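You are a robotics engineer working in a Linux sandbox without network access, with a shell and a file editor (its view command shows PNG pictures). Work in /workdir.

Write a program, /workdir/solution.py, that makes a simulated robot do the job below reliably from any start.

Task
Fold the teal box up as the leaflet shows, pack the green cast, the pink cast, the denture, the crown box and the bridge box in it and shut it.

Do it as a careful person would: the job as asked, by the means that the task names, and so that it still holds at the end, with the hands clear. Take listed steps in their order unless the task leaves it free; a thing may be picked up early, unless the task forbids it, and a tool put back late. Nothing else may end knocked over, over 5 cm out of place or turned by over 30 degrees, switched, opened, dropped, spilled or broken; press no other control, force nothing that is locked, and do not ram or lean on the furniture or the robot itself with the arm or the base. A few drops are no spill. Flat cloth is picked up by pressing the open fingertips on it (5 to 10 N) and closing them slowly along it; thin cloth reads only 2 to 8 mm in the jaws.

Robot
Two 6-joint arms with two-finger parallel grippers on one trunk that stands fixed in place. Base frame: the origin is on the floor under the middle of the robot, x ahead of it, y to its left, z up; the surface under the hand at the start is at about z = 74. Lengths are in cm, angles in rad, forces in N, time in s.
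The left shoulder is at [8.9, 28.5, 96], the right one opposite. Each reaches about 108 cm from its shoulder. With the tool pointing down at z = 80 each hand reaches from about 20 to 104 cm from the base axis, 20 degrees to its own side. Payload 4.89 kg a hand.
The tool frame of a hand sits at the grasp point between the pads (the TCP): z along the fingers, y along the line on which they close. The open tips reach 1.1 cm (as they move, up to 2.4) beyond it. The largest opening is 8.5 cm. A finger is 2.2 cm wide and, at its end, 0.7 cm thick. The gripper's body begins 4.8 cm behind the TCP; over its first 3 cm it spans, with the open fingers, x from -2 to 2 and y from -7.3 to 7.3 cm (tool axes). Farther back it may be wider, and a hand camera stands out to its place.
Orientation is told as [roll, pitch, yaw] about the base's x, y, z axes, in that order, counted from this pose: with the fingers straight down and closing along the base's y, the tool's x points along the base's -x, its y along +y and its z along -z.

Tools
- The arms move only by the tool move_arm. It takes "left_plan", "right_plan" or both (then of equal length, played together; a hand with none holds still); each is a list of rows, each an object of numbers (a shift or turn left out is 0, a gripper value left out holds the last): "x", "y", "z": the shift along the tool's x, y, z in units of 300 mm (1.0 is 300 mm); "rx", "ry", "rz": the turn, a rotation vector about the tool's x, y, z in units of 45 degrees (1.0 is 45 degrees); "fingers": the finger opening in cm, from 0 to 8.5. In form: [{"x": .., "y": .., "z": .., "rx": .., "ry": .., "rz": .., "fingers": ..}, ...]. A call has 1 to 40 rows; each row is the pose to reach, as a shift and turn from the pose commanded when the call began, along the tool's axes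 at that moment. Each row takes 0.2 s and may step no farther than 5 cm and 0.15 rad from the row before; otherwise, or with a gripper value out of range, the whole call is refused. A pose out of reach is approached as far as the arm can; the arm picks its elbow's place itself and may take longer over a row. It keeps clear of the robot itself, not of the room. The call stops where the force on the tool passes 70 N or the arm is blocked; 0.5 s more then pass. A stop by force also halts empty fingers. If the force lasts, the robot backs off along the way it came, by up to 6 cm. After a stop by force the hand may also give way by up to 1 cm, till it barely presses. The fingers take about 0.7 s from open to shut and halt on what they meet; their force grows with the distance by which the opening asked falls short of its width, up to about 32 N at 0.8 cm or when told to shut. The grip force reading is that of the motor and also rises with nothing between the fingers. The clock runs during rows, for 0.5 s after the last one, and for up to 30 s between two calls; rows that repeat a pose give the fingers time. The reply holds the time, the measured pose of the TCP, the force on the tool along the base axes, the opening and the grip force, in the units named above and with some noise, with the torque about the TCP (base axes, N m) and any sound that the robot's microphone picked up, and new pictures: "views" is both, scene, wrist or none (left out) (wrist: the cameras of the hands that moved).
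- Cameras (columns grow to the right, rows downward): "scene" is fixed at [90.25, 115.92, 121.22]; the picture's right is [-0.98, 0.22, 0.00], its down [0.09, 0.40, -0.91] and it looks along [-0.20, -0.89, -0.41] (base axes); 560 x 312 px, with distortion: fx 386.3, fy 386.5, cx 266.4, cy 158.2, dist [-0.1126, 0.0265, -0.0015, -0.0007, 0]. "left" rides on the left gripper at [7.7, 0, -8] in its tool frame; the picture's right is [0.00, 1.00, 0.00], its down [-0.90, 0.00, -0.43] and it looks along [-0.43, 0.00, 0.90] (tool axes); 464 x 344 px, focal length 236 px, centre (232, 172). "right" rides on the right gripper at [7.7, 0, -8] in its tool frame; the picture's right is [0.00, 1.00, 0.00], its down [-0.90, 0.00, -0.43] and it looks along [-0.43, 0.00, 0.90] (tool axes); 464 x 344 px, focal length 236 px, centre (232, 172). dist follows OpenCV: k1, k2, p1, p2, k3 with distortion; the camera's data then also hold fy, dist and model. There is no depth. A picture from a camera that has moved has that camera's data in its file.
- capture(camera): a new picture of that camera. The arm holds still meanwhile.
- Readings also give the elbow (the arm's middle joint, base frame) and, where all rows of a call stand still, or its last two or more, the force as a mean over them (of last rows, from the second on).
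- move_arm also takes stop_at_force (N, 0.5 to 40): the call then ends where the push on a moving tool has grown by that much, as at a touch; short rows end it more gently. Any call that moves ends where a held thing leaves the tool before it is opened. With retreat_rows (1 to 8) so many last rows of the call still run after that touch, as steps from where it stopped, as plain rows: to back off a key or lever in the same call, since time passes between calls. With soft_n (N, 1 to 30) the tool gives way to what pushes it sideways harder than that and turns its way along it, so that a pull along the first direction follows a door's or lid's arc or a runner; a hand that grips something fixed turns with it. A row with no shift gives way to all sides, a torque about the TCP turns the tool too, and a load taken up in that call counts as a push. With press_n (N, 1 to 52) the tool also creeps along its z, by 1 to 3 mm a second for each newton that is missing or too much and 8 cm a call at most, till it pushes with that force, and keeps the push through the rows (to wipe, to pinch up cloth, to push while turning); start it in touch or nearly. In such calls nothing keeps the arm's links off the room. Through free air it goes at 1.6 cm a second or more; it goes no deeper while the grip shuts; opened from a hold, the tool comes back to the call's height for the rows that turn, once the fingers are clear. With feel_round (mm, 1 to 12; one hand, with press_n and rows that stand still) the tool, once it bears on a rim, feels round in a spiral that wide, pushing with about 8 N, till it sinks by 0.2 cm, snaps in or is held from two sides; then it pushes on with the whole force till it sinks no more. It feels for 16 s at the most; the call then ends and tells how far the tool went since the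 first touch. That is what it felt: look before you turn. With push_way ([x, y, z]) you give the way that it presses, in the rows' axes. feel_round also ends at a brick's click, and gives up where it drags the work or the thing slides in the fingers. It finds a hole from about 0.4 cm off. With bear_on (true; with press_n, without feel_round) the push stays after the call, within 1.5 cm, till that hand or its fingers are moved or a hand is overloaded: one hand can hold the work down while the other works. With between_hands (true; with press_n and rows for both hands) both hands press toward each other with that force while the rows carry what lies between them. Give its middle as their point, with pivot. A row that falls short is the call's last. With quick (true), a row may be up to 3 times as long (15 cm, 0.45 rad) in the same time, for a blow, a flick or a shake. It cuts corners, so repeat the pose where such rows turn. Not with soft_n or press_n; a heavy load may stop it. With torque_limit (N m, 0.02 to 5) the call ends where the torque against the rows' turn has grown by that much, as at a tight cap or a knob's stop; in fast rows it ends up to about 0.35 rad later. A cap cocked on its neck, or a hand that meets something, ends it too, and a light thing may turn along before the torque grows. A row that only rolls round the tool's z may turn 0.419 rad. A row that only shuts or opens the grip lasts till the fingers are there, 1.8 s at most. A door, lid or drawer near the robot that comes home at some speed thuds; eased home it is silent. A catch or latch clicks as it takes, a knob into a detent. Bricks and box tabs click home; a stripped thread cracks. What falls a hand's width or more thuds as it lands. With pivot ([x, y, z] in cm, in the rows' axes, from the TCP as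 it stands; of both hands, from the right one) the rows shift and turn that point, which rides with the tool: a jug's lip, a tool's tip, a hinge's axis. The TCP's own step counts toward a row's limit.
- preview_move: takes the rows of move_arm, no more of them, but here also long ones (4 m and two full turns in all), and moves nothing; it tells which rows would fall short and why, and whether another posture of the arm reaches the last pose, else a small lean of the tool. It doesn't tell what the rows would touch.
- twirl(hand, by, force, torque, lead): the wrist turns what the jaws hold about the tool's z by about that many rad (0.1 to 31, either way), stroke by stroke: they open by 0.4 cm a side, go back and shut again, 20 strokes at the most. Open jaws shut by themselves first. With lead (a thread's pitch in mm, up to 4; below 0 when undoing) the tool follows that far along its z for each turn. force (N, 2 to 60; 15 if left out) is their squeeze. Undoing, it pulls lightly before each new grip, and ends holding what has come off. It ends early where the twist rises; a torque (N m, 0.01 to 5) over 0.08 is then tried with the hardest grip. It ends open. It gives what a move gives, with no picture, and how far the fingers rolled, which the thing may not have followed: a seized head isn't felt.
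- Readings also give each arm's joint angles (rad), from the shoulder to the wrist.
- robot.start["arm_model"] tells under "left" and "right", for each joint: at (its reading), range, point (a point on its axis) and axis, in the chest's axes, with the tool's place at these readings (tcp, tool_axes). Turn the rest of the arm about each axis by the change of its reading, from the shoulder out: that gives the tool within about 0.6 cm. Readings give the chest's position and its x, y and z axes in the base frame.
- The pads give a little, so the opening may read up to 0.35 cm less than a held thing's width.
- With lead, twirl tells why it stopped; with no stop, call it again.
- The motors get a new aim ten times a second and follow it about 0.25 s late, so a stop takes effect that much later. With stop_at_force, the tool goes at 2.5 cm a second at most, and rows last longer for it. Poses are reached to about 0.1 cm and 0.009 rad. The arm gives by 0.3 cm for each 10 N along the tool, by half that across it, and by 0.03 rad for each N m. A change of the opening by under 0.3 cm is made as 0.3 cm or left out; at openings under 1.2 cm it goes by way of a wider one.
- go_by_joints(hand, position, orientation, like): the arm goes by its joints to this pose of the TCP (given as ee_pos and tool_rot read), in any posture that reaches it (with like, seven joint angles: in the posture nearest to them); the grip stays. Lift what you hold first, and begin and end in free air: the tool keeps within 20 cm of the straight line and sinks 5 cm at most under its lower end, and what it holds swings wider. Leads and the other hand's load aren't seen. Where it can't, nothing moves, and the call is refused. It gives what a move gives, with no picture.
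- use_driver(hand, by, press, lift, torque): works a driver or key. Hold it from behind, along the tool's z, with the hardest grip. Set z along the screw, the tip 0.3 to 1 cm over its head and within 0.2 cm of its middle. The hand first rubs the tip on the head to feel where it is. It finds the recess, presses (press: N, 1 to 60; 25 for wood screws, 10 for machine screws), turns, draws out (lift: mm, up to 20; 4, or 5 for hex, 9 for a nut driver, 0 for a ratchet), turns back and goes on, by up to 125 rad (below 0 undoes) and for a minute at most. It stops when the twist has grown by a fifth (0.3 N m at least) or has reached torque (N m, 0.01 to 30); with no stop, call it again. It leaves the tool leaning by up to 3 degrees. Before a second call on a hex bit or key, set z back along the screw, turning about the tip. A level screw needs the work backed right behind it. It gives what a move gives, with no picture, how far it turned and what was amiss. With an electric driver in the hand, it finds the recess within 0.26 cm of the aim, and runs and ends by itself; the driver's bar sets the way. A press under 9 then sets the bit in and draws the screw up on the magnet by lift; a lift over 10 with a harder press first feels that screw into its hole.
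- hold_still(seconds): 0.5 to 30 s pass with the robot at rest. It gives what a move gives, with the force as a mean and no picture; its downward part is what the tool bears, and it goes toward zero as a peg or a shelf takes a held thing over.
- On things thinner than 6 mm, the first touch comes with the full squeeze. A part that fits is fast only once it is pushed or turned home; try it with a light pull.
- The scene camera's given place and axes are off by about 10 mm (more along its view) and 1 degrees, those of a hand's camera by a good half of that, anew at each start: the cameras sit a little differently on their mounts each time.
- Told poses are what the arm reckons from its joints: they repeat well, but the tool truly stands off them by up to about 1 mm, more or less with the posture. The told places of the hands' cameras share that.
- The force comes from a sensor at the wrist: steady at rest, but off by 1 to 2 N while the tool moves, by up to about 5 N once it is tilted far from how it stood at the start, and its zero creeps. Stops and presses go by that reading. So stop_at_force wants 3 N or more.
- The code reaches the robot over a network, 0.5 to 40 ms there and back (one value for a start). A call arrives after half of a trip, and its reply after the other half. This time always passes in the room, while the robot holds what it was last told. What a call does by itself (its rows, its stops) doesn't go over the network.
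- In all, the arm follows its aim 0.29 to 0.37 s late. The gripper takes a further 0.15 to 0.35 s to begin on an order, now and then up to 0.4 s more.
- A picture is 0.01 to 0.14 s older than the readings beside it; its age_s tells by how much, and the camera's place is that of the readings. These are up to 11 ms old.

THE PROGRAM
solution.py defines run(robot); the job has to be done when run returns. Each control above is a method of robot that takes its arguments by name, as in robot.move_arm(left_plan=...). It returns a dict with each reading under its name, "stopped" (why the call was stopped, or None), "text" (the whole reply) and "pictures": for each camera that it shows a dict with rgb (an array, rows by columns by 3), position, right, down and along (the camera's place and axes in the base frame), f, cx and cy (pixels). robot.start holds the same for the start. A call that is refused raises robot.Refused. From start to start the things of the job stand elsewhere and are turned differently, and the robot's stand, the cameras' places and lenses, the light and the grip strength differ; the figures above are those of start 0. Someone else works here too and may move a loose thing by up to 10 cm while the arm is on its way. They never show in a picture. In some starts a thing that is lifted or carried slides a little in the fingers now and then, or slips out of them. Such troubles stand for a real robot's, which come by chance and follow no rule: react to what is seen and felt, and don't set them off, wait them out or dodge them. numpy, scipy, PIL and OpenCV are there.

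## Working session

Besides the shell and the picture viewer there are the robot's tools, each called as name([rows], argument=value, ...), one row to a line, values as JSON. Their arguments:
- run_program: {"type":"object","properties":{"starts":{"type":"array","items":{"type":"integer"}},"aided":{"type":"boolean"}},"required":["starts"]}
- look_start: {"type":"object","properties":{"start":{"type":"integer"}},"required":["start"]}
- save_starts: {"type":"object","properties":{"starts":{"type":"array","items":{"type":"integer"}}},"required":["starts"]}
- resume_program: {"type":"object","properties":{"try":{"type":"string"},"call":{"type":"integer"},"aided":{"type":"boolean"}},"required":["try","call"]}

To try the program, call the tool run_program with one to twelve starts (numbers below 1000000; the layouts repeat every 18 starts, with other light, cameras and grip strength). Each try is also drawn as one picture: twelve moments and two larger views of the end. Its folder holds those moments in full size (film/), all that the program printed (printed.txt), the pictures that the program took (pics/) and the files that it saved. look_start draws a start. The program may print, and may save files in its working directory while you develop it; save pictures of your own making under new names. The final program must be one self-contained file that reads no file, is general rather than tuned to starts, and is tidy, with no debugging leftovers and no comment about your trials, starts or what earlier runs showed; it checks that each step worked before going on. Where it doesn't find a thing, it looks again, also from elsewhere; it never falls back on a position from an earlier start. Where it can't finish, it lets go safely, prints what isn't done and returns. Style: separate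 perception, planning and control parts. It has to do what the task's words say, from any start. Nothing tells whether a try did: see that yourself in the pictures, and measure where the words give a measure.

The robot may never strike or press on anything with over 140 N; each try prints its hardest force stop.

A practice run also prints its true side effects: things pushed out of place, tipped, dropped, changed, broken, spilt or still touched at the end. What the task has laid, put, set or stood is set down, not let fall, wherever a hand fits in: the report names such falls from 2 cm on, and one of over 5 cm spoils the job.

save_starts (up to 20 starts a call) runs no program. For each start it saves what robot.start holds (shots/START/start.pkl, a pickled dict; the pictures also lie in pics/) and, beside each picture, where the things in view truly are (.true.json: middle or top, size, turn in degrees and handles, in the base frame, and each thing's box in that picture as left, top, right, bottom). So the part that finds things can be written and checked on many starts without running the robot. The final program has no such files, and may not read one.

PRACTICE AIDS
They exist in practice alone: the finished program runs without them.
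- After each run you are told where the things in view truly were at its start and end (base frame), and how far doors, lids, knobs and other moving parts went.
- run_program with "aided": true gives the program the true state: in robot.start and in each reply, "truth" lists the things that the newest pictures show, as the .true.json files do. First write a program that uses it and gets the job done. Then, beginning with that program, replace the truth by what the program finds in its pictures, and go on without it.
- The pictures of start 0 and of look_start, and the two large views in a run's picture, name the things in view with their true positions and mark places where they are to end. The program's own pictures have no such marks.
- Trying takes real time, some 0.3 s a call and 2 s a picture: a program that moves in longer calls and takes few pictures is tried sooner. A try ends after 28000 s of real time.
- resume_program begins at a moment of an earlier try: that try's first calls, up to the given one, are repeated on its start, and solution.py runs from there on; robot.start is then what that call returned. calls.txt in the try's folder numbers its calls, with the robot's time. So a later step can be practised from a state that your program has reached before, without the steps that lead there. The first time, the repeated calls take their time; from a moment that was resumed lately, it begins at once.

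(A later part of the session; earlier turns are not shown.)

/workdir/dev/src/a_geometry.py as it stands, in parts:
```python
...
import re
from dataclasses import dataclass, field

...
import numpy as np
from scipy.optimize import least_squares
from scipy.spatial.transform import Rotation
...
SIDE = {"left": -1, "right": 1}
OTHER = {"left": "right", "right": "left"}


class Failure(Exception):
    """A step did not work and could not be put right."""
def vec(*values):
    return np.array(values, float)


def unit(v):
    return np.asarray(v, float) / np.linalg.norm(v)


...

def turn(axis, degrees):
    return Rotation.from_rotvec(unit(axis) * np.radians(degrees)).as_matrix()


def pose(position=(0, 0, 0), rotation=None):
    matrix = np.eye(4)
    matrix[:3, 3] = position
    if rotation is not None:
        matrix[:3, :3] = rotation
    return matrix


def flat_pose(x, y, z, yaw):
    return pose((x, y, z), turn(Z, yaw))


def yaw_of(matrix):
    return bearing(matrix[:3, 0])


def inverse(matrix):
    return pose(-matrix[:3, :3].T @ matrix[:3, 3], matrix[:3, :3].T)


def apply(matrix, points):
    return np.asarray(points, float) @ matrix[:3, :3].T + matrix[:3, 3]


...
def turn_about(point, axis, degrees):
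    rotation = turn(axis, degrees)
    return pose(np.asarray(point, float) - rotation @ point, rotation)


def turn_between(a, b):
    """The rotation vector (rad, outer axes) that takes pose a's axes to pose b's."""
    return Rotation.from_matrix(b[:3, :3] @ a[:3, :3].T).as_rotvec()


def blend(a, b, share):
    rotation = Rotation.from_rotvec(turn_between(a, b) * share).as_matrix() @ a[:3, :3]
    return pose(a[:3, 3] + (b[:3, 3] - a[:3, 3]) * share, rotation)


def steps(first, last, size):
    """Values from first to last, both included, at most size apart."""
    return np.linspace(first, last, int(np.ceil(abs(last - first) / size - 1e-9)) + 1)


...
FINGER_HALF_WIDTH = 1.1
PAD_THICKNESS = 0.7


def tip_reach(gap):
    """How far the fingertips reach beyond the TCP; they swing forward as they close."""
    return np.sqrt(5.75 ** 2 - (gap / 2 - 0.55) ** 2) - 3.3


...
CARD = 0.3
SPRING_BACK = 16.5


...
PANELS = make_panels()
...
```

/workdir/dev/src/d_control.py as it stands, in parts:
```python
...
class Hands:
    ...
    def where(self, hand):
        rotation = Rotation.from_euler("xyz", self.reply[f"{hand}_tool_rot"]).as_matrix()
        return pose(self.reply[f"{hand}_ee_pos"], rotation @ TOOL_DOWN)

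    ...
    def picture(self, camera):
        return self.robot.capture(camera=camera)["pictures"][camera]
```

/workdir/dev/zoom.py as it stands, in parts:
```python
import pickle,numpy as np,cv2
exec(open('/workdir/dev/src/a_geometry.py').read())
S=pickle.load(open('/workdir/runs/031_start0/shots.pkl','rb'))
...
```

View /workdir/v/a.png

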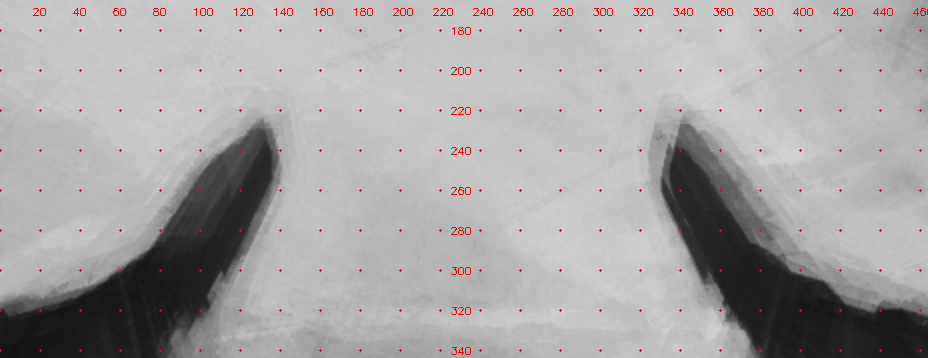

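```bash
cd /workdir/dev && python3 - <<'E'
s=open('src/a_geometry.py').read()
s=s.replace("    return Rotation.from_rotvec(unit(axis) * np.radians(degrees)).as_matrix()","    return rotation_of(unit(axis) * np.radians(degrees))")
s=s.replace("def turn(axis, degrees):","def rotation_of(vector):\n    return cv2.Rodrigues(np.asarray(vector, float))[0]\n\n\ndef turn(axis, degrees):")
s=s.replace("rotation = Rotation.from_rotvec(turn_between(a, b) * share).as_matrix() @ a[:3, :3]","rotation = rotation_of(turn_between(a, b) * share) @ a[:3, :3]")
s=s.replace('''OTHER = {"left": "right", "right": "left"}
''','''OTHER = {"left": "right", "right": "left"}
ARM_BASE = {"left": np.array([6.0, 42.0, 0.0]), "right": np.array([6.0, -42.0, 0.0])}
TABLE = 74.0
''')
s=s.replace("SPRING_BACK = 16.5\n","")
s=s.replace('''PAD_THICKNESS = 0.7
''','''PAD_THICKNESS = 0.7
CAMERA_PLACE = vec(7.7, 0, -8)
''')
s+='''

def panel_poses(angles):
    """As panel_pose, for all panels."""
    poses = {"floor": np.eye(4)}
    for name, panel in list(PANELS.items())[1:]:
        axis = (panel.outward[1], -panel.outward[0], 0)
        poses[name] = poses[panel.parent] @ turn_about(vec(*panel.crease, CARD / 2), axis, angles.get(name, 0.0))
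    return poses


@dataclass(frozen=True)
class Box:
    """Where the box is and how far its creases are folded."""
    x: float
    y: float
    yaw: float
    angles: dict = field(default_factory=dict)

    @property
    def frame(self):
        return flat_pose(self.x, self.y, TABLE, self.yaw)

    def folded(self, angles):
        return replace(self, angles={**self.angles, **angles})
'''
s=s.replace("from dataclasses import dataclass, field","from dataclasses import dataclass, field, replace")
open('src/a_geometry.py','w').write(s)
E
cat > src/b_perception.py <<'E'
# ======================================================================================
# Perception
# ======================================================================================

class View:
    """A picture from a hand's camera."""

    def __init__(self, hand, picture, tool, gap, mounts):
        self.hand, self.mounts = hand, mounts
        self.rgb = np.asarray(picture["rgb"], np.float32)
        self.focal, self.centre = picture["f"], vec(picture["cx"], picture["cy"]) - 0.5
        self.told = pose(picture["position"], np.column_stack([picture[k] for k in ("right", "down", "along")]))
        red, green, blue = self.rgb.transpose(2, 0, 1)
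        self.cyan = np.minimum(green, blue + 0.15 * green) - red
        self.teal = self.cyan > 0.3 * np.maximum(green, blue) + 3
        self.clear = ~self.cover(self._finger_shapes(tool, gap), np.zeros(6))

    @staticmethod
    def _finger_shapes(tool, gap):
        sections = ((0.6, 1.7, -0.5, 1.3), (-0.8, 1.7, -0.5, 1.9), (-3.6, 1.7, -0.5, 2.0),
                    (-4.2, 2.5, -0.7, 3.6), (-6.5, 2.5, -1.5, 3.6))
        rings = [[(x * half, s * (gap / 2 + y), tip_reach(gap) + z) for x in (-1, 1) for y in (inner, outer)]
                 for s in (-1, 1) for z, half, inner, outer in sections]
        return [apply(tool, rings[k] + rings[k + 1]) for k in range(len(rings) - 1) if (k + 1) % len(sections)]

    def camera(self, mount=None):
        mount = self.mounts[self.hand] if mount is None else mount
        return self.told @ pose(mount[:3], rotation_of(np.radians(mount[3:])))

    def project(self, points, mount=None):
        local = apply(inverse(self.camera(mount)), points)
        return self.centre + self.focal * local[..., :2] / np.maximum(local[..., 2:], 0.5)

    def trace(self, pixels, height):
        """Where the rays through these pixels reach a height."""
        camera = self.camera()
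        flat = (np.asarray(pixels, float) - self.centre) / self.focal
        rays = flat @ camera[:3, :2].T + camera[:3, 2]
        return camera[:3, 3] + rays * (height - camera[2, 3]) / np.minimum(rays[..., 2:], -0.05)

    def cover(self, shapes, mount=None):
        """The pixels that convex shapes, given by their corners, take up."""
        mask = np.zeros(self.rgb.shape[:2], np.uint8)
        for corners in shapes:
            outline = cv2.convexHull(np.round(8 * self.project(corners, mount)).astype(np.int32))
            cv2.fillConvexPoly(mask, outline, 1, shift=3)
        return mask > 0

    def read(self, image, pixels):
        """An image's values at pixels; NaN outside the picture and on the fingers."""
        image = np.where(self.clear, image, np.nan).astype(np.float32)
        return map_coordinates(image, np.moveaxis(pixels[..., ::-1], -1, 0), order=1, cval=np.nan)


# ---- Fitting outlines ----

def outline_samples(corners, spacing):
    """Points along a closed outline of 2-D corners, and the outward normals there."""
    corners = np.asarray(corners, float)
    sense = np.sign(cv2.contourArea(corners.astype(np.float32), oriented=True))
    points, normals = [], []
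    for a, b in zip(corners, np.roll(corners, -1, axis=0)):
        count = int(np.linalg.norm(b - a) / spacing + 0.5)
        points += [a + (b - a) * (k + 0.5) / count for k in range(count)]
        normals += [sense * unit((b - a)[::-1] * (1, -1))] * count
    return np.array(points), np.array(normals)


def find_steps(view, image, pixels, normals, reach, least):
    """How far along its normal from each pixel an image's values fall off; NaN where they don't."""
    offsets = np.arange(-reach - 2, reach + 2.1, 0.5)
    profiles = view.read(image, pixels[:, None] + offsets[:, None] * normals[:, None])
    falls = np.nan_to_num(profiles[:, :-8] - profiles[:, 8:]) * (1 - 0.3 * np.abs(offsets[4:-4]) / reach)
    around = falls.argmax(axis=1)[:, None] + np.arange(9)
    step = np.take_along_axis(profiles, around, axis=1)
    inner, outer = step[:, :2].max(axis=1), step[:, -2:].min(axis=1)
    shares = np.clip((step - outer[:, None]) / np.maximum(inner - outer, 1e-6)[:, None], 0, 1)
    places = offsets[around[:, 0]] + 0.5 * shares.sum(axis=1) - 0.25
    return np.where((inner - outer > least) & (outer < 0.5 * inner), places, np.nan)


# ---- The box ----

PANEL_SAMPLES = {name: outline_samples(panel.outline, 0.7) for name, panel in PANELS.items()}


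def at_height(points, height):
    return np.column_stack([points, np.full(len(points), height)])


def box_shapes(box, heights=(0.0, CARD)):
    poses = panel_poses(box.angles)
    return [apply(box.frame @ poses[name], np.vstack([at_height(panel.outline, z) for z in heights]))
            for name, panel in PANELS.items()]


@dataclass
class Edges:
    """Points on the box's outline in one view, and where the picture shows them."""
    view: View
    points: dict
    normals: np.ndarray
    seen: np.ndarray

    def misfit(self, box, mount=None):
        poses = panel_poses(box.angles)
        points = np.vstack([apply(poses[name], part) for name, part in self.points.items()])
        return np.sum((self.view.project(apply(box.frame, points), mount) - self.seen) * self.normals, axis=1)


def find_box_edges(view, box, reach):
    """Looks for the box's outline within some pixels of where it is expected."""
    poses, hidden = panel_poses(box.angles), view.cover(box_shapes(box))
    points, normals, seen = {}, [], []
    for name, (flat, outward) in PANEL_SAMPLES.items():
        placed = box.frame @ poses[name]
        face = CARD if apply(inverse(placed), view.camera()[:3, 3])[2] > CARD / 2 else 0.0
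        local = at_height(flat, face)
        pixels = view.project(apply(placed, local))
        along = view.project(apply(placed, at_height(flat + 0.1 * outward[:, ::-1] * (-1, 1), face))) - pixels
        beyond = view.project(apply(placed, at_height(flat + 0.1 * outward, face))) - pixels
        normal = along[:, ::-1] * (1, -1) / np.maximum(np.linalg.norm(along, axis=1, keepdims=True), 1e-9)
        spread = np.sum(normal * beyond, axis=1)
        normal *= np.sign(spread)[:, None]
        free = view.read(hidden, pixels[:, None] + vec(3, 5)[:, None] * normal[:, None]).max(axis=1) == 0
        places = find_steps(view, np.maximum(view.cyan, 0), pixels, normal, reach, 10)
        keep = free & (np.abs(spread) > 0.05) & np.isfinite(places)
        points[name] = local[keep]
        normals.append(normal[keep])
        seen.append((pixels + places[:, None] * normal)[keep])
    return Edges(view, points, np.vstack(normals), np.vstack(seen))


def search_box(views, guess, reach, turn_reach):
    """The best of a grid of places round a guess, judged by teal inside the outline and none outside."""
    shifts, turns = steps(-reach, reach, 1.0 + reach / 12), steps(-turn_reach, turn_reach, 5)
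    grid = np.stack(np.meshgrid(shifts, shifts, [0.0]), axis=-1).reshape(-1, 1, 3)
    scores = np.zeros((len(turns), len(grid)))
    for view in views:
        teal = cv2.blur(np.where(view.clear, 2.0 * view.teal - 1, 0).astype(np.float32), (5, 5))
        inside, outside = outline_probes(view, guess)
        for row, change in enumerate(turns):
            frame = replace(guess, yaw=guess.yaw + change).frame
            for points, sign in ((inside, 1), (outside, -1)):
                u, v = np.moveaxis(view.project(apply(frame, points) + grid).astype(np.float32), -1, 0)
                scores[row] += sign * cv2.remap(teal, u, v, cv2.INTER_NEAREST).sum(axis=1)
    row, column = np.unravel_index(scores.argmax(), scores.shape)
    return replace(guess, x=guess.x + grid[column, 0, 0], y=guess.y + grid[column, 0, 1], yaw=guess.yaw + turns[row])


def outline_probes(view, box):
    """Points in the box frame that lie just inside and just outside its outline, seen from a view."""
    eye, cell = apply(inverse(box.frame), view.camera()[:3, 3]), 0.5
    shadow = np.zeros((240, 240), np.uint8)
    for shape in box_shapes(box, (CARD,)):
        rays = apply(inverse(box.frame), shape) - eye
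        cast = eye[:2] - rays[:, :2] * eye[2] / np.minimum(rays[:, 2:], -1.0)
        cv2.fillPoly(shadow, [np.round(cast / cell + 120).astype(np.int32)], 1)
    depth = cell * (distance_transform_edt(shadow) - distance_transform_edt(1 - shadow))
    rings = [np.argwhere(np.abs(depth - level) < 0.3)[:, ::-1] for level in (1.5, -1.5)]
    return [at_height((ring[np.linspace(0, len(ring) - 1, 120).astype(int)] - 120) * cell, 0.0) for ring in rings]


def fit_box(views, guess, free=()):
    """Fits the box's place and the angles of some creases; also tells how well the outline agrees."""
    def state(values):
        return Box(*values[:3], {**guess.angles, **dict(zip(free, values[3:]))})

    first = values = vec(guess.x, guess.y, guess.yaw, *(guess.angles.get(name, 0.0) for name in free))
    for reach in (12, 8, 5, 3, 3):
        edges = [find_box_edges(view, state(values), reach) for view in views]
        values = least_squares(
            lambda v: np.concatenate([e.misfit(state(v)) for e in edges] + [0.02 * (v - first)]),
            values, loss="cauchy", f_scale=reach / 5, max_nfev=8).x
    return state(values)


def calibrate(mounts, sightings):
    """Fits how the cameras sit on their mounts to views of the blank: a list of (box, views)."""
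    hands = list(SIDE)
    values = np.concatenate([mounts[hand] for hand in hands] + [(b.x, b.y, b.yaw) for b, _ in sightings])

    def boxes(v):
        return [Box(*row) for row in v[12:].reshape(-1, 3)]

    def misfit(v):
        return np.concatenate([e.misfit(boxes(v)[k], v[6 * hands.index(e.view.hand):][:6]) for k, e in edges]
                              + [v[:12] / 0.6])

    for reach in (12, 8, 4, 3, 3):
        edges = [(k, find_box_edges(view, box, reach))
                 for k, (box, (_, views)) in enumerate(zip(boxes(values), sightings)) for view in views]
        values = least_squares(misfit, values, loss="soft_l1", f_scale=reach / 5, max_nfev=8).x
        mounts.update(zip(hands, values[:12].reshape(2, 6)))
    return boxes(values)


def find_blank(views):
    """The flat blank: the largest teal patch on the table."""
    cells = table_cells(1.0)
    votes = np.array([view.read(view.teal, view.project(cells)) for view in views])
    patch = np.nansum(votes, axis=0) > np.maximum(0.6 * np.isfinite(votes).sum(axis=0), 1)
    labels, count = label(patch)
    areas = np.bincount(labels[patch], minlength=1)
    if areas.max() < 500:
        return None
    x, y, _ = cells[labels == areas.argmax()].mean(axis=0)
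    return search_box(views, Box(x, y, 0.0), 12, 180)


def table_cells(size):
    """A grid over the part of the table's plane that matters."""
    x, y = np.meshgrid(np.arange(10, 135, size), np.arange(-65, 90, size), indexing="ij")
    return np.dstack([x, y, np.full_like(x, TABLE)])
E
sed -i 's/^from scipy.optimize import least_squares/from scipy.ndimage import distance_transform_edt, label, map_coordinates\nfrom scipy.optimize import least_squares/' src/a_geometry.py
cat > lib.py <<'E'
import glob,pickle,time,sys
for _f in sorted(glob.glob('/workdir/dev/src/[abc]*.py')): exec(compile(open(_f).read(),_f,'exec'))
np.set_printoptions(suppress=True,linewidth=220,precision=2)
def surveys(): 
    for f in sorted(glob.glob('/workdir/runs/03[89]*/survey.pkl')):
        d=pickle.load(open(f,'rb')); m={h:np.zeros(6) for h in SIDE}
        yield int(f.split('start')[1].split('/')[0]),d,m,[View(h,p,T,8.5,m) for h,p,T in d['shots']]
def err(b,T):
    d=inverse(T)@b.frame; return np.r_[d[:2,3],yaw_of(d)]
def draw(view,box=None,s=2,edges=None):
    im=cv2.resize(view.rgb.astype(np.uint8)[:,:,::-1],None,fx=s,fy=s,interpolation=cv2.INTER_CUBIC)
    cs,_=cv2.findContours(cv2.resize((~view.clear).astype(np.uint8),None,fx=s,fy=s),0,1); cv2.drawContours(im,cs,-1,(255,0,255),1)
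    if box is not None:
        for sh in box_shapes(box,(CARD,)): cv2.polylines(im,[np.round((view.project(sh)+.5)*s*8-4).astype(np.int32)],True,(0,0,255),1,cv2.LINE_AA,3)
        e=find_box_edges(view,box,3)
        for p in e.seen: cv2.circle(im,tuple(np.round((p+.5)*s-.5).astype(int)),1,(0,255,255),-1)
    return im
def sheet(ims,c=3,name='/workdir/v/a.png'):
    ims=list(ims)
    while len(ims)%c: ims.append(ims[0]*0)
    cv2.imwrite(name,np.vstack([np.hstack(ims[i:i+c]) for i in range(0,len(ims),c)]))
E
cat > q1.py <<'E'
from lib import *
for n,d,m,V in surveys():
    t=time.time(); b=find_blank(V); t1=time.time(); e0=err(b,d['box']); b=fit_box(V,b); e1=err(b,d['box']); t2=time.time()
    b,=calibrate(m,[(b,V)]); r=np.concatenate([find_box_edges(v,b,3).misfit(b) for v in V])
    print(n,e0,e1,err(b,d['box']),m['left'],m['right'],len(r),round(r.mean(),2),round(r.std(),2),f'{t1-t:.1f} {t2-t1:.1f} {time.time()-t2:.1f}')
    if n==20: sheet([draw(V[k],b) for k in(3,6,8,9)],2)
E
python3 q1.py
```

```text
18 [0.69 0.1  1.24] [-0.27 -0.11  0.09] [-0.   -0.13 -0.07] [-0.46 -0.11  1.15 -0.34  0.21 -0.28] [-0.25  0.4  -0.44 -0.08 -0.12 -0.08] 1497 0.0 0.33 1.1 1.0 1.6
20 [-0.76 -0.26 -1.88] [-0.11 -0.22  0.21] [0.04 0.   0.05] [-0.26 -0.37  0.02 -0.24  0.03 -0.04] [-0.08  0.29 -0.37  0.55 -0.19 -0.15] 1501 -0.03 0.3 1.0 0.8 1.6
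37 [-0.63 -1.1  -1.96] [ 0.17 -0.32 -0.53] [ 0.1  -0.08  0.2 ] [-0.5  -0.35 -0.41  0.06  0.92  0.59] [-0.37  0.35  1.65 -0.06 -0.09  0.05] 1461 -0.12 0.37 1.1 1.0 1.7
39 [-0.53  0.31 -0.57] [-0.07 -0.18 -0.49] [-0.02 -0.09 -0.17] [ 0.12  0.19 -0.64 -0.06 -0.15 -0.85] [ 0.52 -0.01  1.85 -0.26  0.54  0.29] 1547 0.03 0.32 1.1 0.9 1.9
42 [-0.21 -1.1   1.55] [ 0.15 -0.08  0.24] [ 0.05 -0.04  0.15] [-0.17 -0.01 -0.14 -0.56 -0.17  0.32] [ 0.05  0.17  0.8   0.22  0.26 -0.49] 1532 -0.1 0.42 1.2 1.0 1.9
43 [-1.18  0.31 -0.6 ] [-0.38 -0.04  0.03] [-0.22 -0.04  0.11] [-0.23  0.28  0.33  0.41  0.15 -0.2 ] [ 0.13 -0.23 -0.15  0.1  -0.46 -0.13] 1531 -0.01 0.46 1.1 1.0 1.7
46 [-0.98  0.02 -0.16] [-0.79 -0.01 -0.22] [-0.23  0.02  0.14] [ 0.06 -0.06  0.7  -0.88 -0.26  0.39] [ 0.26  0.4   0.58 -0.11 -0.12 -0.35] 1396 -0.03 0.34 1.1 1.0 1.8
47 [-0.93  0.21 -0.46] [-0.44  0.23 -0.05] [ 0.   -0.1   0.18] [ 0.56 -0.28 -0.53 -0.02 -0.06  0.32] [ 0.06 -0.6  -0.26 -0.48  0.43 -0.34] 1538 -0.05 0.29 1.2 0.9 1.7
51 [-0.46  0.4   1.11] [-0.24  0.23  0.44] [-0.01 -0.01  0.2 ] [-0.1  -0.62  0.75 -0.8  -0.49  0.43] [-0.12  0.08  0.67 -0.08 -0.13 -0.33] 1458 -0.04 0.53 1.1 0.9 1.7
52 [0.34 0.35 1.71] [0.61 0.36 0.27] [-0.1   0.11  0.17] [ 0.14  0.42  1.07 -0.62 -0.41 -0.57] [ 0.39 -0.41 -0.09  0.41 -0.18 -0.09] 1456 -0.09 0.36 1.1 1.0 1.7
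```

View /workdir/v/a.png

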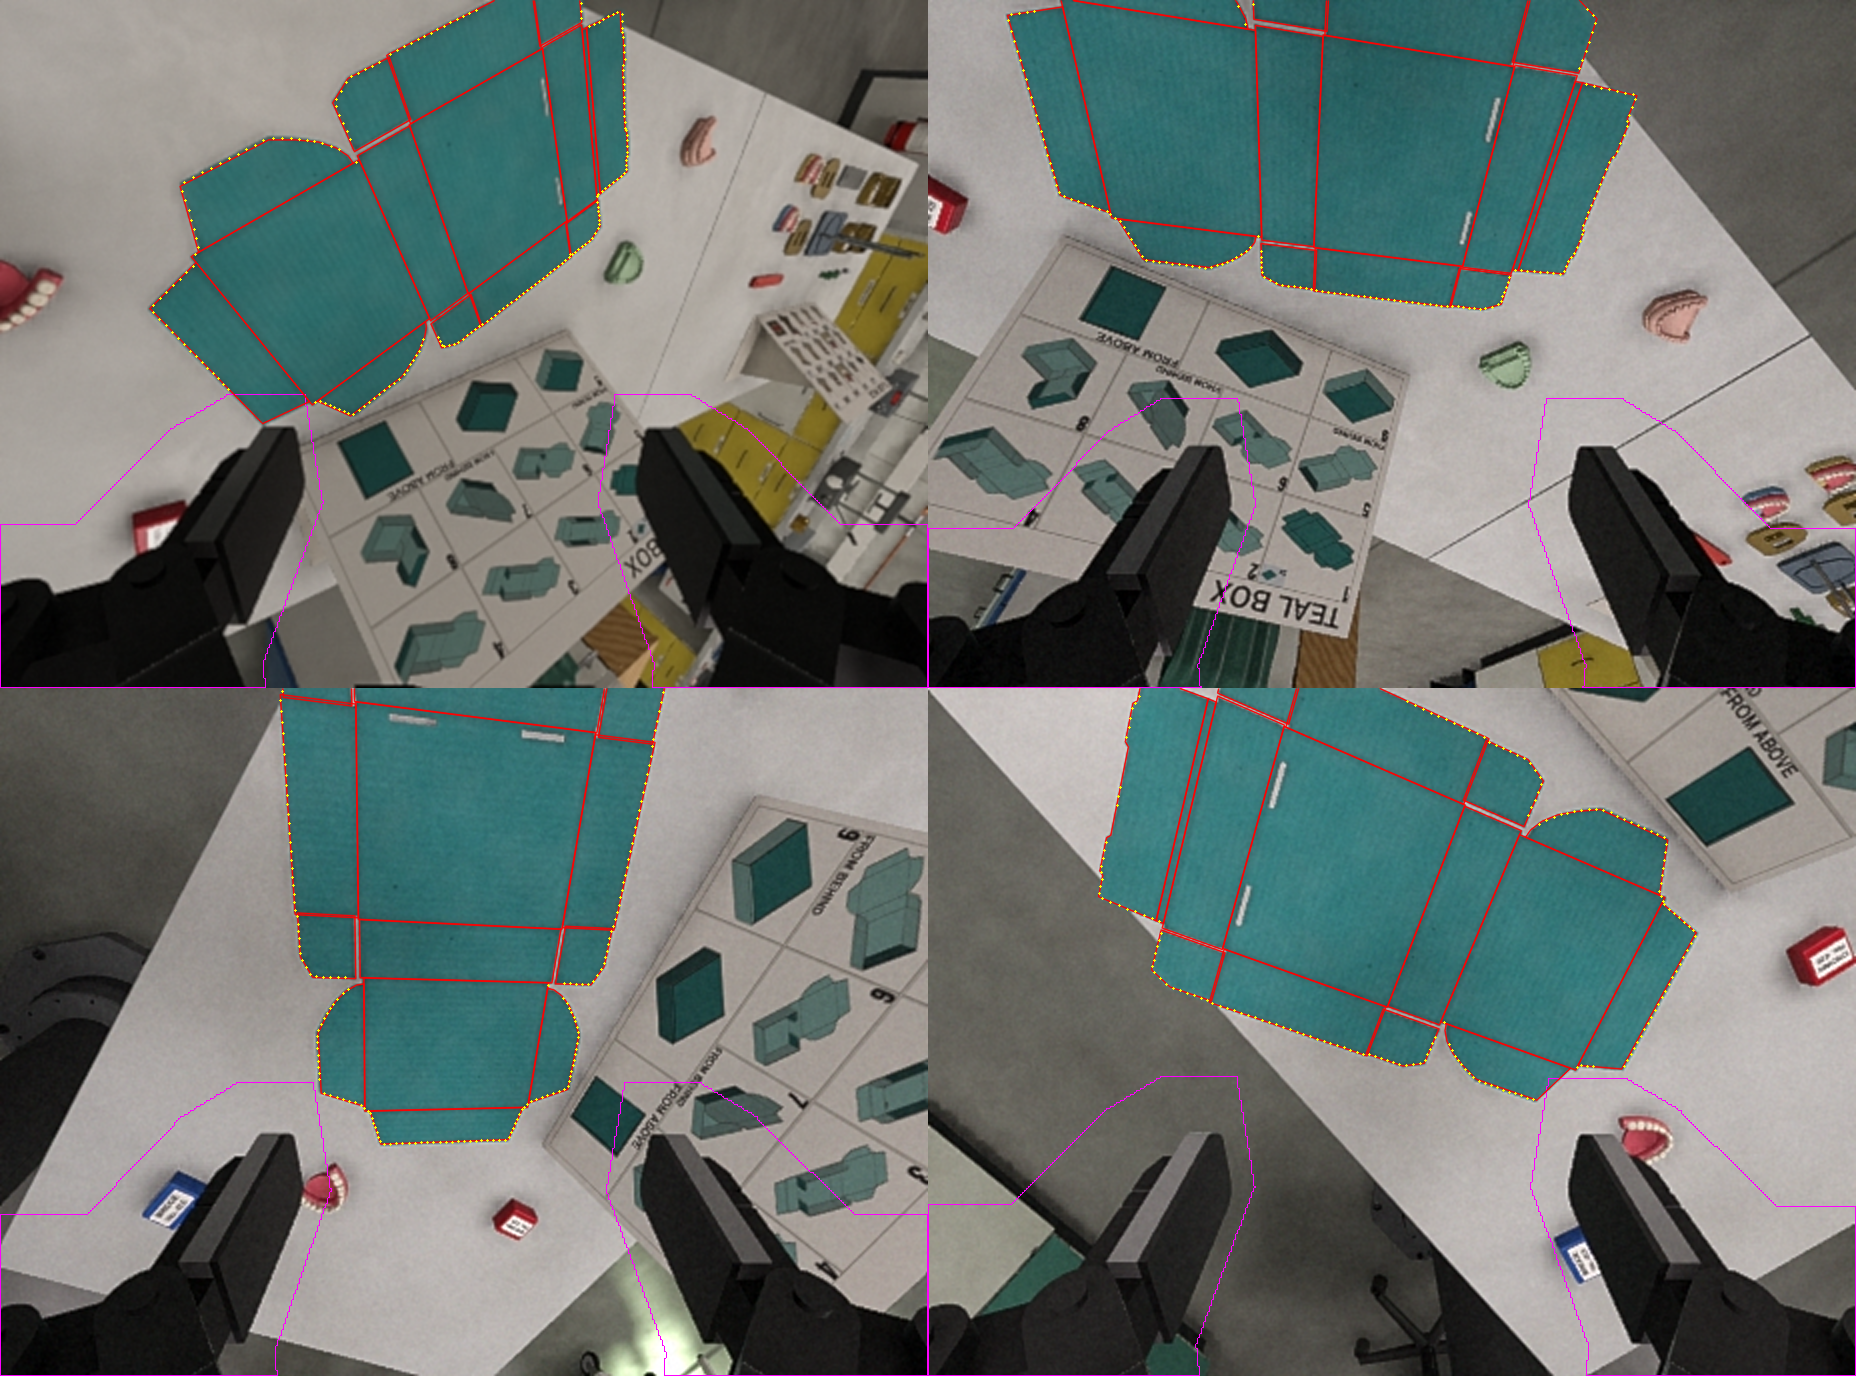

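```bash
cd /workdir/dev && cat > q2.py <<'E'
from lib import *
for n,d,m,V in surveys():
    b=fit_box(V,find_blank(V)); b,=calibrate(m,[(b,V)])
    E=[find_box_edges(v,b,3) for v in V]
    def res(x):
        bb=Box(*x[18:21]); P=panel_poses({}); out=[]
        for e in E:
            if not len(e.seen): continue
            k=9*(e.view.hand=='right'); pts=apply(bb.frame,np.vstack(list(e.points.values())))
            uv=(e.view.project(pts,x[k:k+6])-e.view.centre)/236; r2=(uv**2).sum(1,keepdims=True)
            out.append((((uv*(1+x[k+6]/100+x[k+7]/100*r2))*236+e.view.centre-e.seen)*e.normals).sum(1)+x[k+8])
        return np.concatenate(out+[x[:18]/2])
    x0=np.r_[m['left'],0,0,0,m['right'],0,0,0,b.x,b.y,b.yaw]
    s=least_squares(res,x0,loss='soft_l1',f_scale=.6)
    print(n,res(x0).std().round(2),s.fun.std().round(2),s.x[:9],s.x[9:18],err(Box(*s.x[18:]),d['box']))
E
python3 q2.py
```

```text
18 0.33 0.32 [-0.44 -0.18  0.77 -0.41  0.18 -0.29  0.88  0.2  -0.08] [-0.33  0.41 -0.58 -0.07 -0.05 -0.08  0.21  0.25  0.  ] [-0.   -0.13 -0.06]
20 0.3 0.29 [-0.23 -0.4  -0.33 -0.28  0.02 -0.08  0.61  0.26  0.08] [-0.18  0.31 -0.57  0.56 -0.09 -0.15  0.31  0.4   0.01] [0.04 0.01 0.09]
37 0.37 0.34 [-0.49 -0.31 -0.85  0.06  0.93  0.53  0.56  0.47  0.24] [-0.23  0.33  1.9  -0.12 -0.25  0.02 -0.49 -0.5   0.21] [ 0.1  -0.06  0.24]
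39 0.31 0.29 [ 0.19  0.21 -0.92 -0.06 -0.21 -0.89  0.28  0.51  0.15] [ 0.49 -0.02  1.95 -0.25  0.59  0.27 -0.22  0.26 -0.22] [-0.02 -0.09 -0.15]
42 0.42 0.38 [-0.17  0.03 -0.16 -0.55 -0.15  0.29 -0.23  0.13  0.22] [ 0.23  0.17  1.23  0.21  0.05 -0.5  -1.   -0.31  0.21] [ 0.05 -0.05  0.17]
43 0.46 0.45 [-0.32  0.38  0.74  0.54  0.23 -0.16 -0.87 -0.05 -0.02] [ 0.24 -0.23 -0.01  0.1  -0.57 -0.15 -0.18 -0.44  0.07] [-0.22 -0.05  0.09]
46 0.34 0.32 [-0.   -0.04  0.34 -0.88 -0.17  0.38  0.58  0.33  0.13] [ 0.26  0.4   0.61 -0.1  -0.12 -0.35  0.01 -0.15 -0.05] [-0.23  0.02  0.16]
47 0.29 0.28 [ 0.56 -0.26 -0.54 -0.02 -0.04  0.29 -0.1  -0.06  0.14] [ 0.1  -0.57 -0.04 -0.45  0.38 -0.35 -0.44 -0.08  0.03] [ 0.  -0.1  0.2]
51 0.53 0.48 [-0.07 -0.66  0.19 -0.86 -0.49  0.38  1.04  0.41  0.09] [ 0.18  0.04  1.1  -0.13 -0.46 -0.38 -0.41 -1.74  0.08] [-0.01  0.01  0.24]
52 0.36 0.34 [ 0.13  0.31  0.52 -0.73 -0.38 -0.57  1.18  0.17 -0.04] [ 0.42 -0.45 -0.2   0.33 -0.23 -0.11  0.07 -0.01  0.23] [-0.1   0.13  0.18]
```

```bash
cd /workdir/dev && sed -i 's|+ \[v\[:12\] / 0.6\])|+ [v[:12] / np.tile(MOUNT_PLAY, 2)])|' src/b_perception.py && sed -i 's|^class View:|MOUNT_PLAY = vec(0.5, 0.5, 1.2, 0.6, 0.6, 0.6)\n\n\nclass View:|' src/b_perception.py && cat >> src/b_perception.py <<'E'


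# ---- The table and the leaflet ----

@dataclass(frozen=True)
class Bench:
    """The table's top and the leaflet's footprint, as convex outlines in the base frame."""
    top: np.ndarray
    leaflet: np.ndarray


def table_votes(views, cells, near):
    """For each cell: 1 where the views show the table's colour there, -1 where they don't."""
    votes = []
    for view in views:
        pixels = view.project(cells)
        light = view.read(view.rgb.max(axis=2), pixels)
        sample = light[near & np.isfinite(light) & (view.read(view.teal, pixels) == 0)]
        if len(sample) > 100:
            votes.append(np.clip(8 * (light / np.percentile(sample, 80) - 0.74), -1, 1)
                         * (1 - view.read(view.teal, pixels)))
    return np.nansum(votes, axis=0) / np.maximum(np.isfinite(votes).sum(axis=0), 1)


def find_table(views, blank):
    """The rectangle that takes in the most of the table's colour."""
    cells = table_cells(0.5)
    middle = apply(blank.frame, (0, 7, 0))
    votes = table_votes(views, cells, np.linalg.norm(cells - middle, axis=2) < 45).ravel()
    best = (-np.inf, None)
    for direction in steps(0, 89, 1):
        axes = turn(Z, direction)[:2, :2]
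        index = np.round((cells - middle)[..., :2].reshape(-1, 2) @ axes + 150).astype(int).clip(0, 299)
        sums = np.bincount(index @ (300, 1), votes, 300 * 300).reshape(300, 300)
        bounds = np.array([(135, 165), (135, 165)])
        for axis in (0, 1, 0, 1):
            running = np.cumsum(np.take(sums, range(*bounds[1 - axis]), axis=1 - axis).sum(axis=1 - axis))
            bounds[axis] = running[:150].argmin() + 1, 150 + running[150:].argmax() + 1
        (a, b), (c, d) = bounds
        corners = middle[:2] + (np.array([(a, c), (b, c), (b, d), (a, d)]) - 150.5) @ axes.T
        best = max(best, (sums[a:b, c:d].sum(), corners), key=lambda pair: pair[0])
    return best[1]


def find_leaflet(views, blank):
    """The outline under the leaflet, from where its teal pictures stand above the table."""
    points = np.concatenate([table_cells(1.0).reshape(-1, 3) + height * Z for height in steps(2, 24, 1)])
    hits, sightings = np.zeros(len(points)), np.zeros(len(points))
    for view in views:
        ink = (view.cyan > 0.12 * view.rgb.max(axis=2) + 2).astype(np.uint8)
        ink = cv2.dilate(ink, np.ones((3, 3))).astype(np.float32)
        ink[cv2.dilate(view.cover(box_shapes(blank)).astype(np.uint8), np.ones((7, 7))) > 0] = np.nan
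        seen = view.read(ink, view.project(points))
        hits, sightings = hits + (seen > 0.5), sightings + np.isfinite(seen)
    return points[(hits >= 4) & (hits >= 0.75 * sightings)]
E
cat > q3.py <<'E'
from lib import *
ims=[]
for n,d,m,V in surveys():
    b=fit_box(V,find_blank(V)); b,=calibrate(m,[(b,V)])
    t=time.time(); top=find_table(V,b); t1=time.time(); L=find_leaflet(V,b); print(n,top.round().tolist(),len(L),round(t1-t,1),round(time.time()-t1,1))
    c=table_cells(.5); v=table_votes(V,c,np.linalg.norm(c-apply(b.frame,(0,7,0)),axis=2)<45)
    im=cv2.cvtColor((128+127*v).astype(np.uint8),cv2.COLOR_GRAY2BGR); im=cv2.resize(im,None,fx=1.5,fy=1.5)
    px=lambda p:np.round((np.array(p)[...,:2]-(10,-65))[...,::-1]*3+.25).astype(np.int32)
    cv2.polylines(im,[px(top)],True,(0,0,255),1)
    for p in L: cv2.circle(im,tuple(px(p)),1,(255-int((p[2]-74)*10),int((p[2]-74)*10),0),-1)
    im=im[::-1,::-1].copy(); cv2.putText(im,str(n),(5,20),0,.7,(0,255,255),2); ims.append(im)
sheet(ims,4)
E
python3 q3.py
```

```text
18 [[70.0, -50.0], [173.0, 50.0], [124.0, 101.0], [21.0, 1.0]] 1108 0.2 0.3
20 [[71.0, -49.0], [172.0, 52.0], [123.0, 102.0], [22.0, 0.0]] 1537 0.2 0.3
37 [[75.0, -53.0], [176.0, 48.0], [126.0, 99.0], [24.0, -3.0]] 1156 0.2 0.3
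39 [[75.0, -53.0], [176.0, 49.0], [126.0, 98.0], [25.0, -3.0]] 1295 0.2 0.3
42 [[75.0, -53.0], [176.0, 48.0], [126.0, 98.0], [25.0, -3.0]] 1847 0.2 0.3
43 [[74.0, -53.0], [176.0, 49.0], [126.0, 99.0], [25.0, -3.0]] 1289 0.2 0.3
46 [[71.0, -42.0], [169.0, 55.0], [119.0, 105.0], [22.0, 7.0]] 1456 0.2 0.3
47 [[75.0, -53.0], [176.0, 48.0], [126.0, 98.0], [25.0, -3.0]] 1925 0.2 0.3
51 [[74.0, -53.0], [176.0, 49.0], [127.0, 98.0], [25.0, -4.0]] 1767 0.2 0.3
52 [[71.0, -49.0], [172.0, 52.0], [123.0, 102.0], [22.0, 1.0]] 1351 0.2 0.3
```

View /workdir/v/a.png

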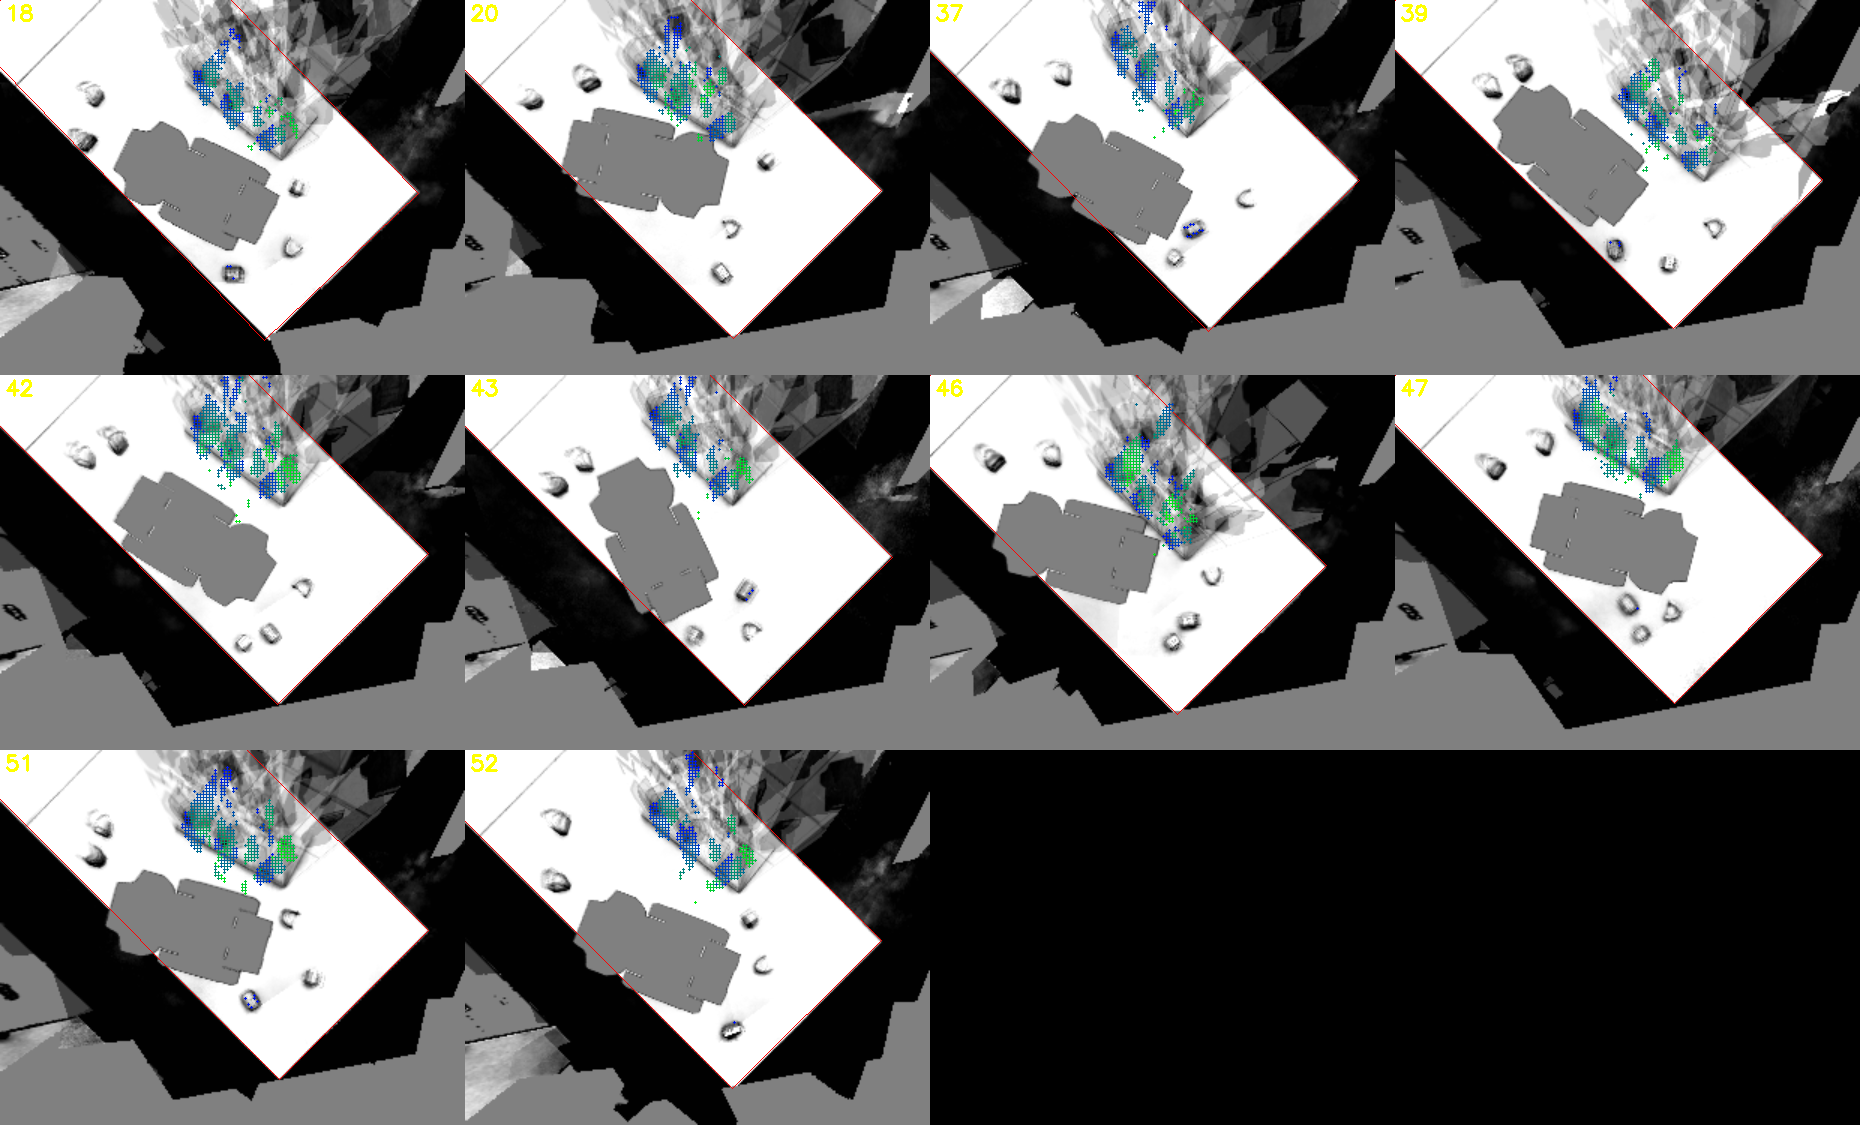

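```bash
cd /workdir/dev && python3 - <<'E'
s=open('src/b_perception.py').read()
s=s[:s.index('def find_leaflet')]+'''def find_leaflet(views, blank):
    """The outline under the leaflet, from its lowest row of teal pictures; None if none is seen."""
    points = np.concatenate([table_cells(1.0).reshape(-1, 3) + height * Z for height in steps(3, 7, 0.5)])
    hits, sightings = np.zeros(len(points)), np.zeros(len(points))
    for view in views:
        on_blank = binary_dilation(view.cover(box_shapes(blank)), iterations=3)
        seen = view.read(np.where(on_blank, np.nan, view.teal), view.project(points))
        hits, sightings = hits + (seen > 0.5), sightings + np.isfinite(seen)
    row = points[(hits >= 4) & (hits >= 0.8 * sightings), :2]
    if len(row) < 20:
        return None
    near = row
    for width in (10, 5, 3):
        middle = near.mean(axis=0)
        along, back = np.linalg.svd(near - middle, full_matrices=False)[2]
        near = row[np.abs((row - middle) @ back) < width]
    back *= np.sign((middle - (blank.x, blank.y)) @ back)
    first, last = np.percentile((near - middle) @ along, (1, 99)) + (-4.0, 4.0)
    return middle + np.array([(first, -4.0), (last, -4.0), (last, 14.0), (first, 14.0)]) @ (along, back)
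'''
s=s.replace("self.teal = self.cyan > 0.3 * np.maximum(green, blue) + 3","self.teal = (self.cyan > 0.3 * np.maximum(green, blue) + 3) & (green > 0.7 * blue)")
open('src/b_perception.py','w').write(s)
s=open('q3.py').read()
s=s.replace("    for p in L: cv2.circle(im,tuple(px(p)),1,(255-int((p[2]-74)*10),int((p[2]-74)*10),0),-1)","    cv2.polylines(im,[px(L)],True,(255,0,0),1)").replace("top.round().tolist(),len(L)","top[3].round(1),L.round().tolist()")
open('q3.py','w').write(s)
E
sed -i 's/import distance_transform_edt, label/import binary_dilation, distance_transform_edt, label/' src/a_geometry.py; python3 q3.py
```

```text
18 [21.1  1.4] [[81.0, -1.0], [108.0, 30.0], [122.0, 18.0], [95.0, -13.0]] 0.2 0.1
20 [21.8  0.4] [[85.0, 3.0], [108.0, 37.0], [123.0, 27.0], [100.0, -7.0]] 0.2 0.1
37 [24.4 -3.2] [[89.0, 7.0], [121.0, 35.0], [132.0, 21.0], [100.0, -7.0]] 0.2 0.1
39 [25.3 -3.1] [[74.0, -10.0], [103.0, 19.0], [116.0, 7.0], [87.0, -23.0]] 0.2 0.1
42 [25.  -2.7] [[90.0, -1.0], [117.0, 30.0], [131.0, 19.0], [104.0, -13.0]] 0.2 0.1
43 [24.6 -3.3] [[91.0, 4.0], [121.0, 33.0], [133.0, 20.0], [103.0, -9.0]] 0.2 0.1
46 [21.7  7.2] [[73.0, 7.0], [103.0, 36.0], [115.0, 23.0], [85.0, -6.0]] 0.2 0.1
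47 [25.3 -3.3] [[94.0, 1.0], [118.0, 35.0], [133.0, 25.0], [109.0, -9.0]] 0.2 0.1
51 [25.  -3.6] [[88.0, -2.0], [109.0, 33.0], [124.0, 24.0], [103.0, -11.0]] 0.2 0.1
52 [21.8  0.5] [[86.0, 2.0], [113.0, 33.0], [127.0, 21.0], [100.0, -10.0]] 0.2 0.1
```

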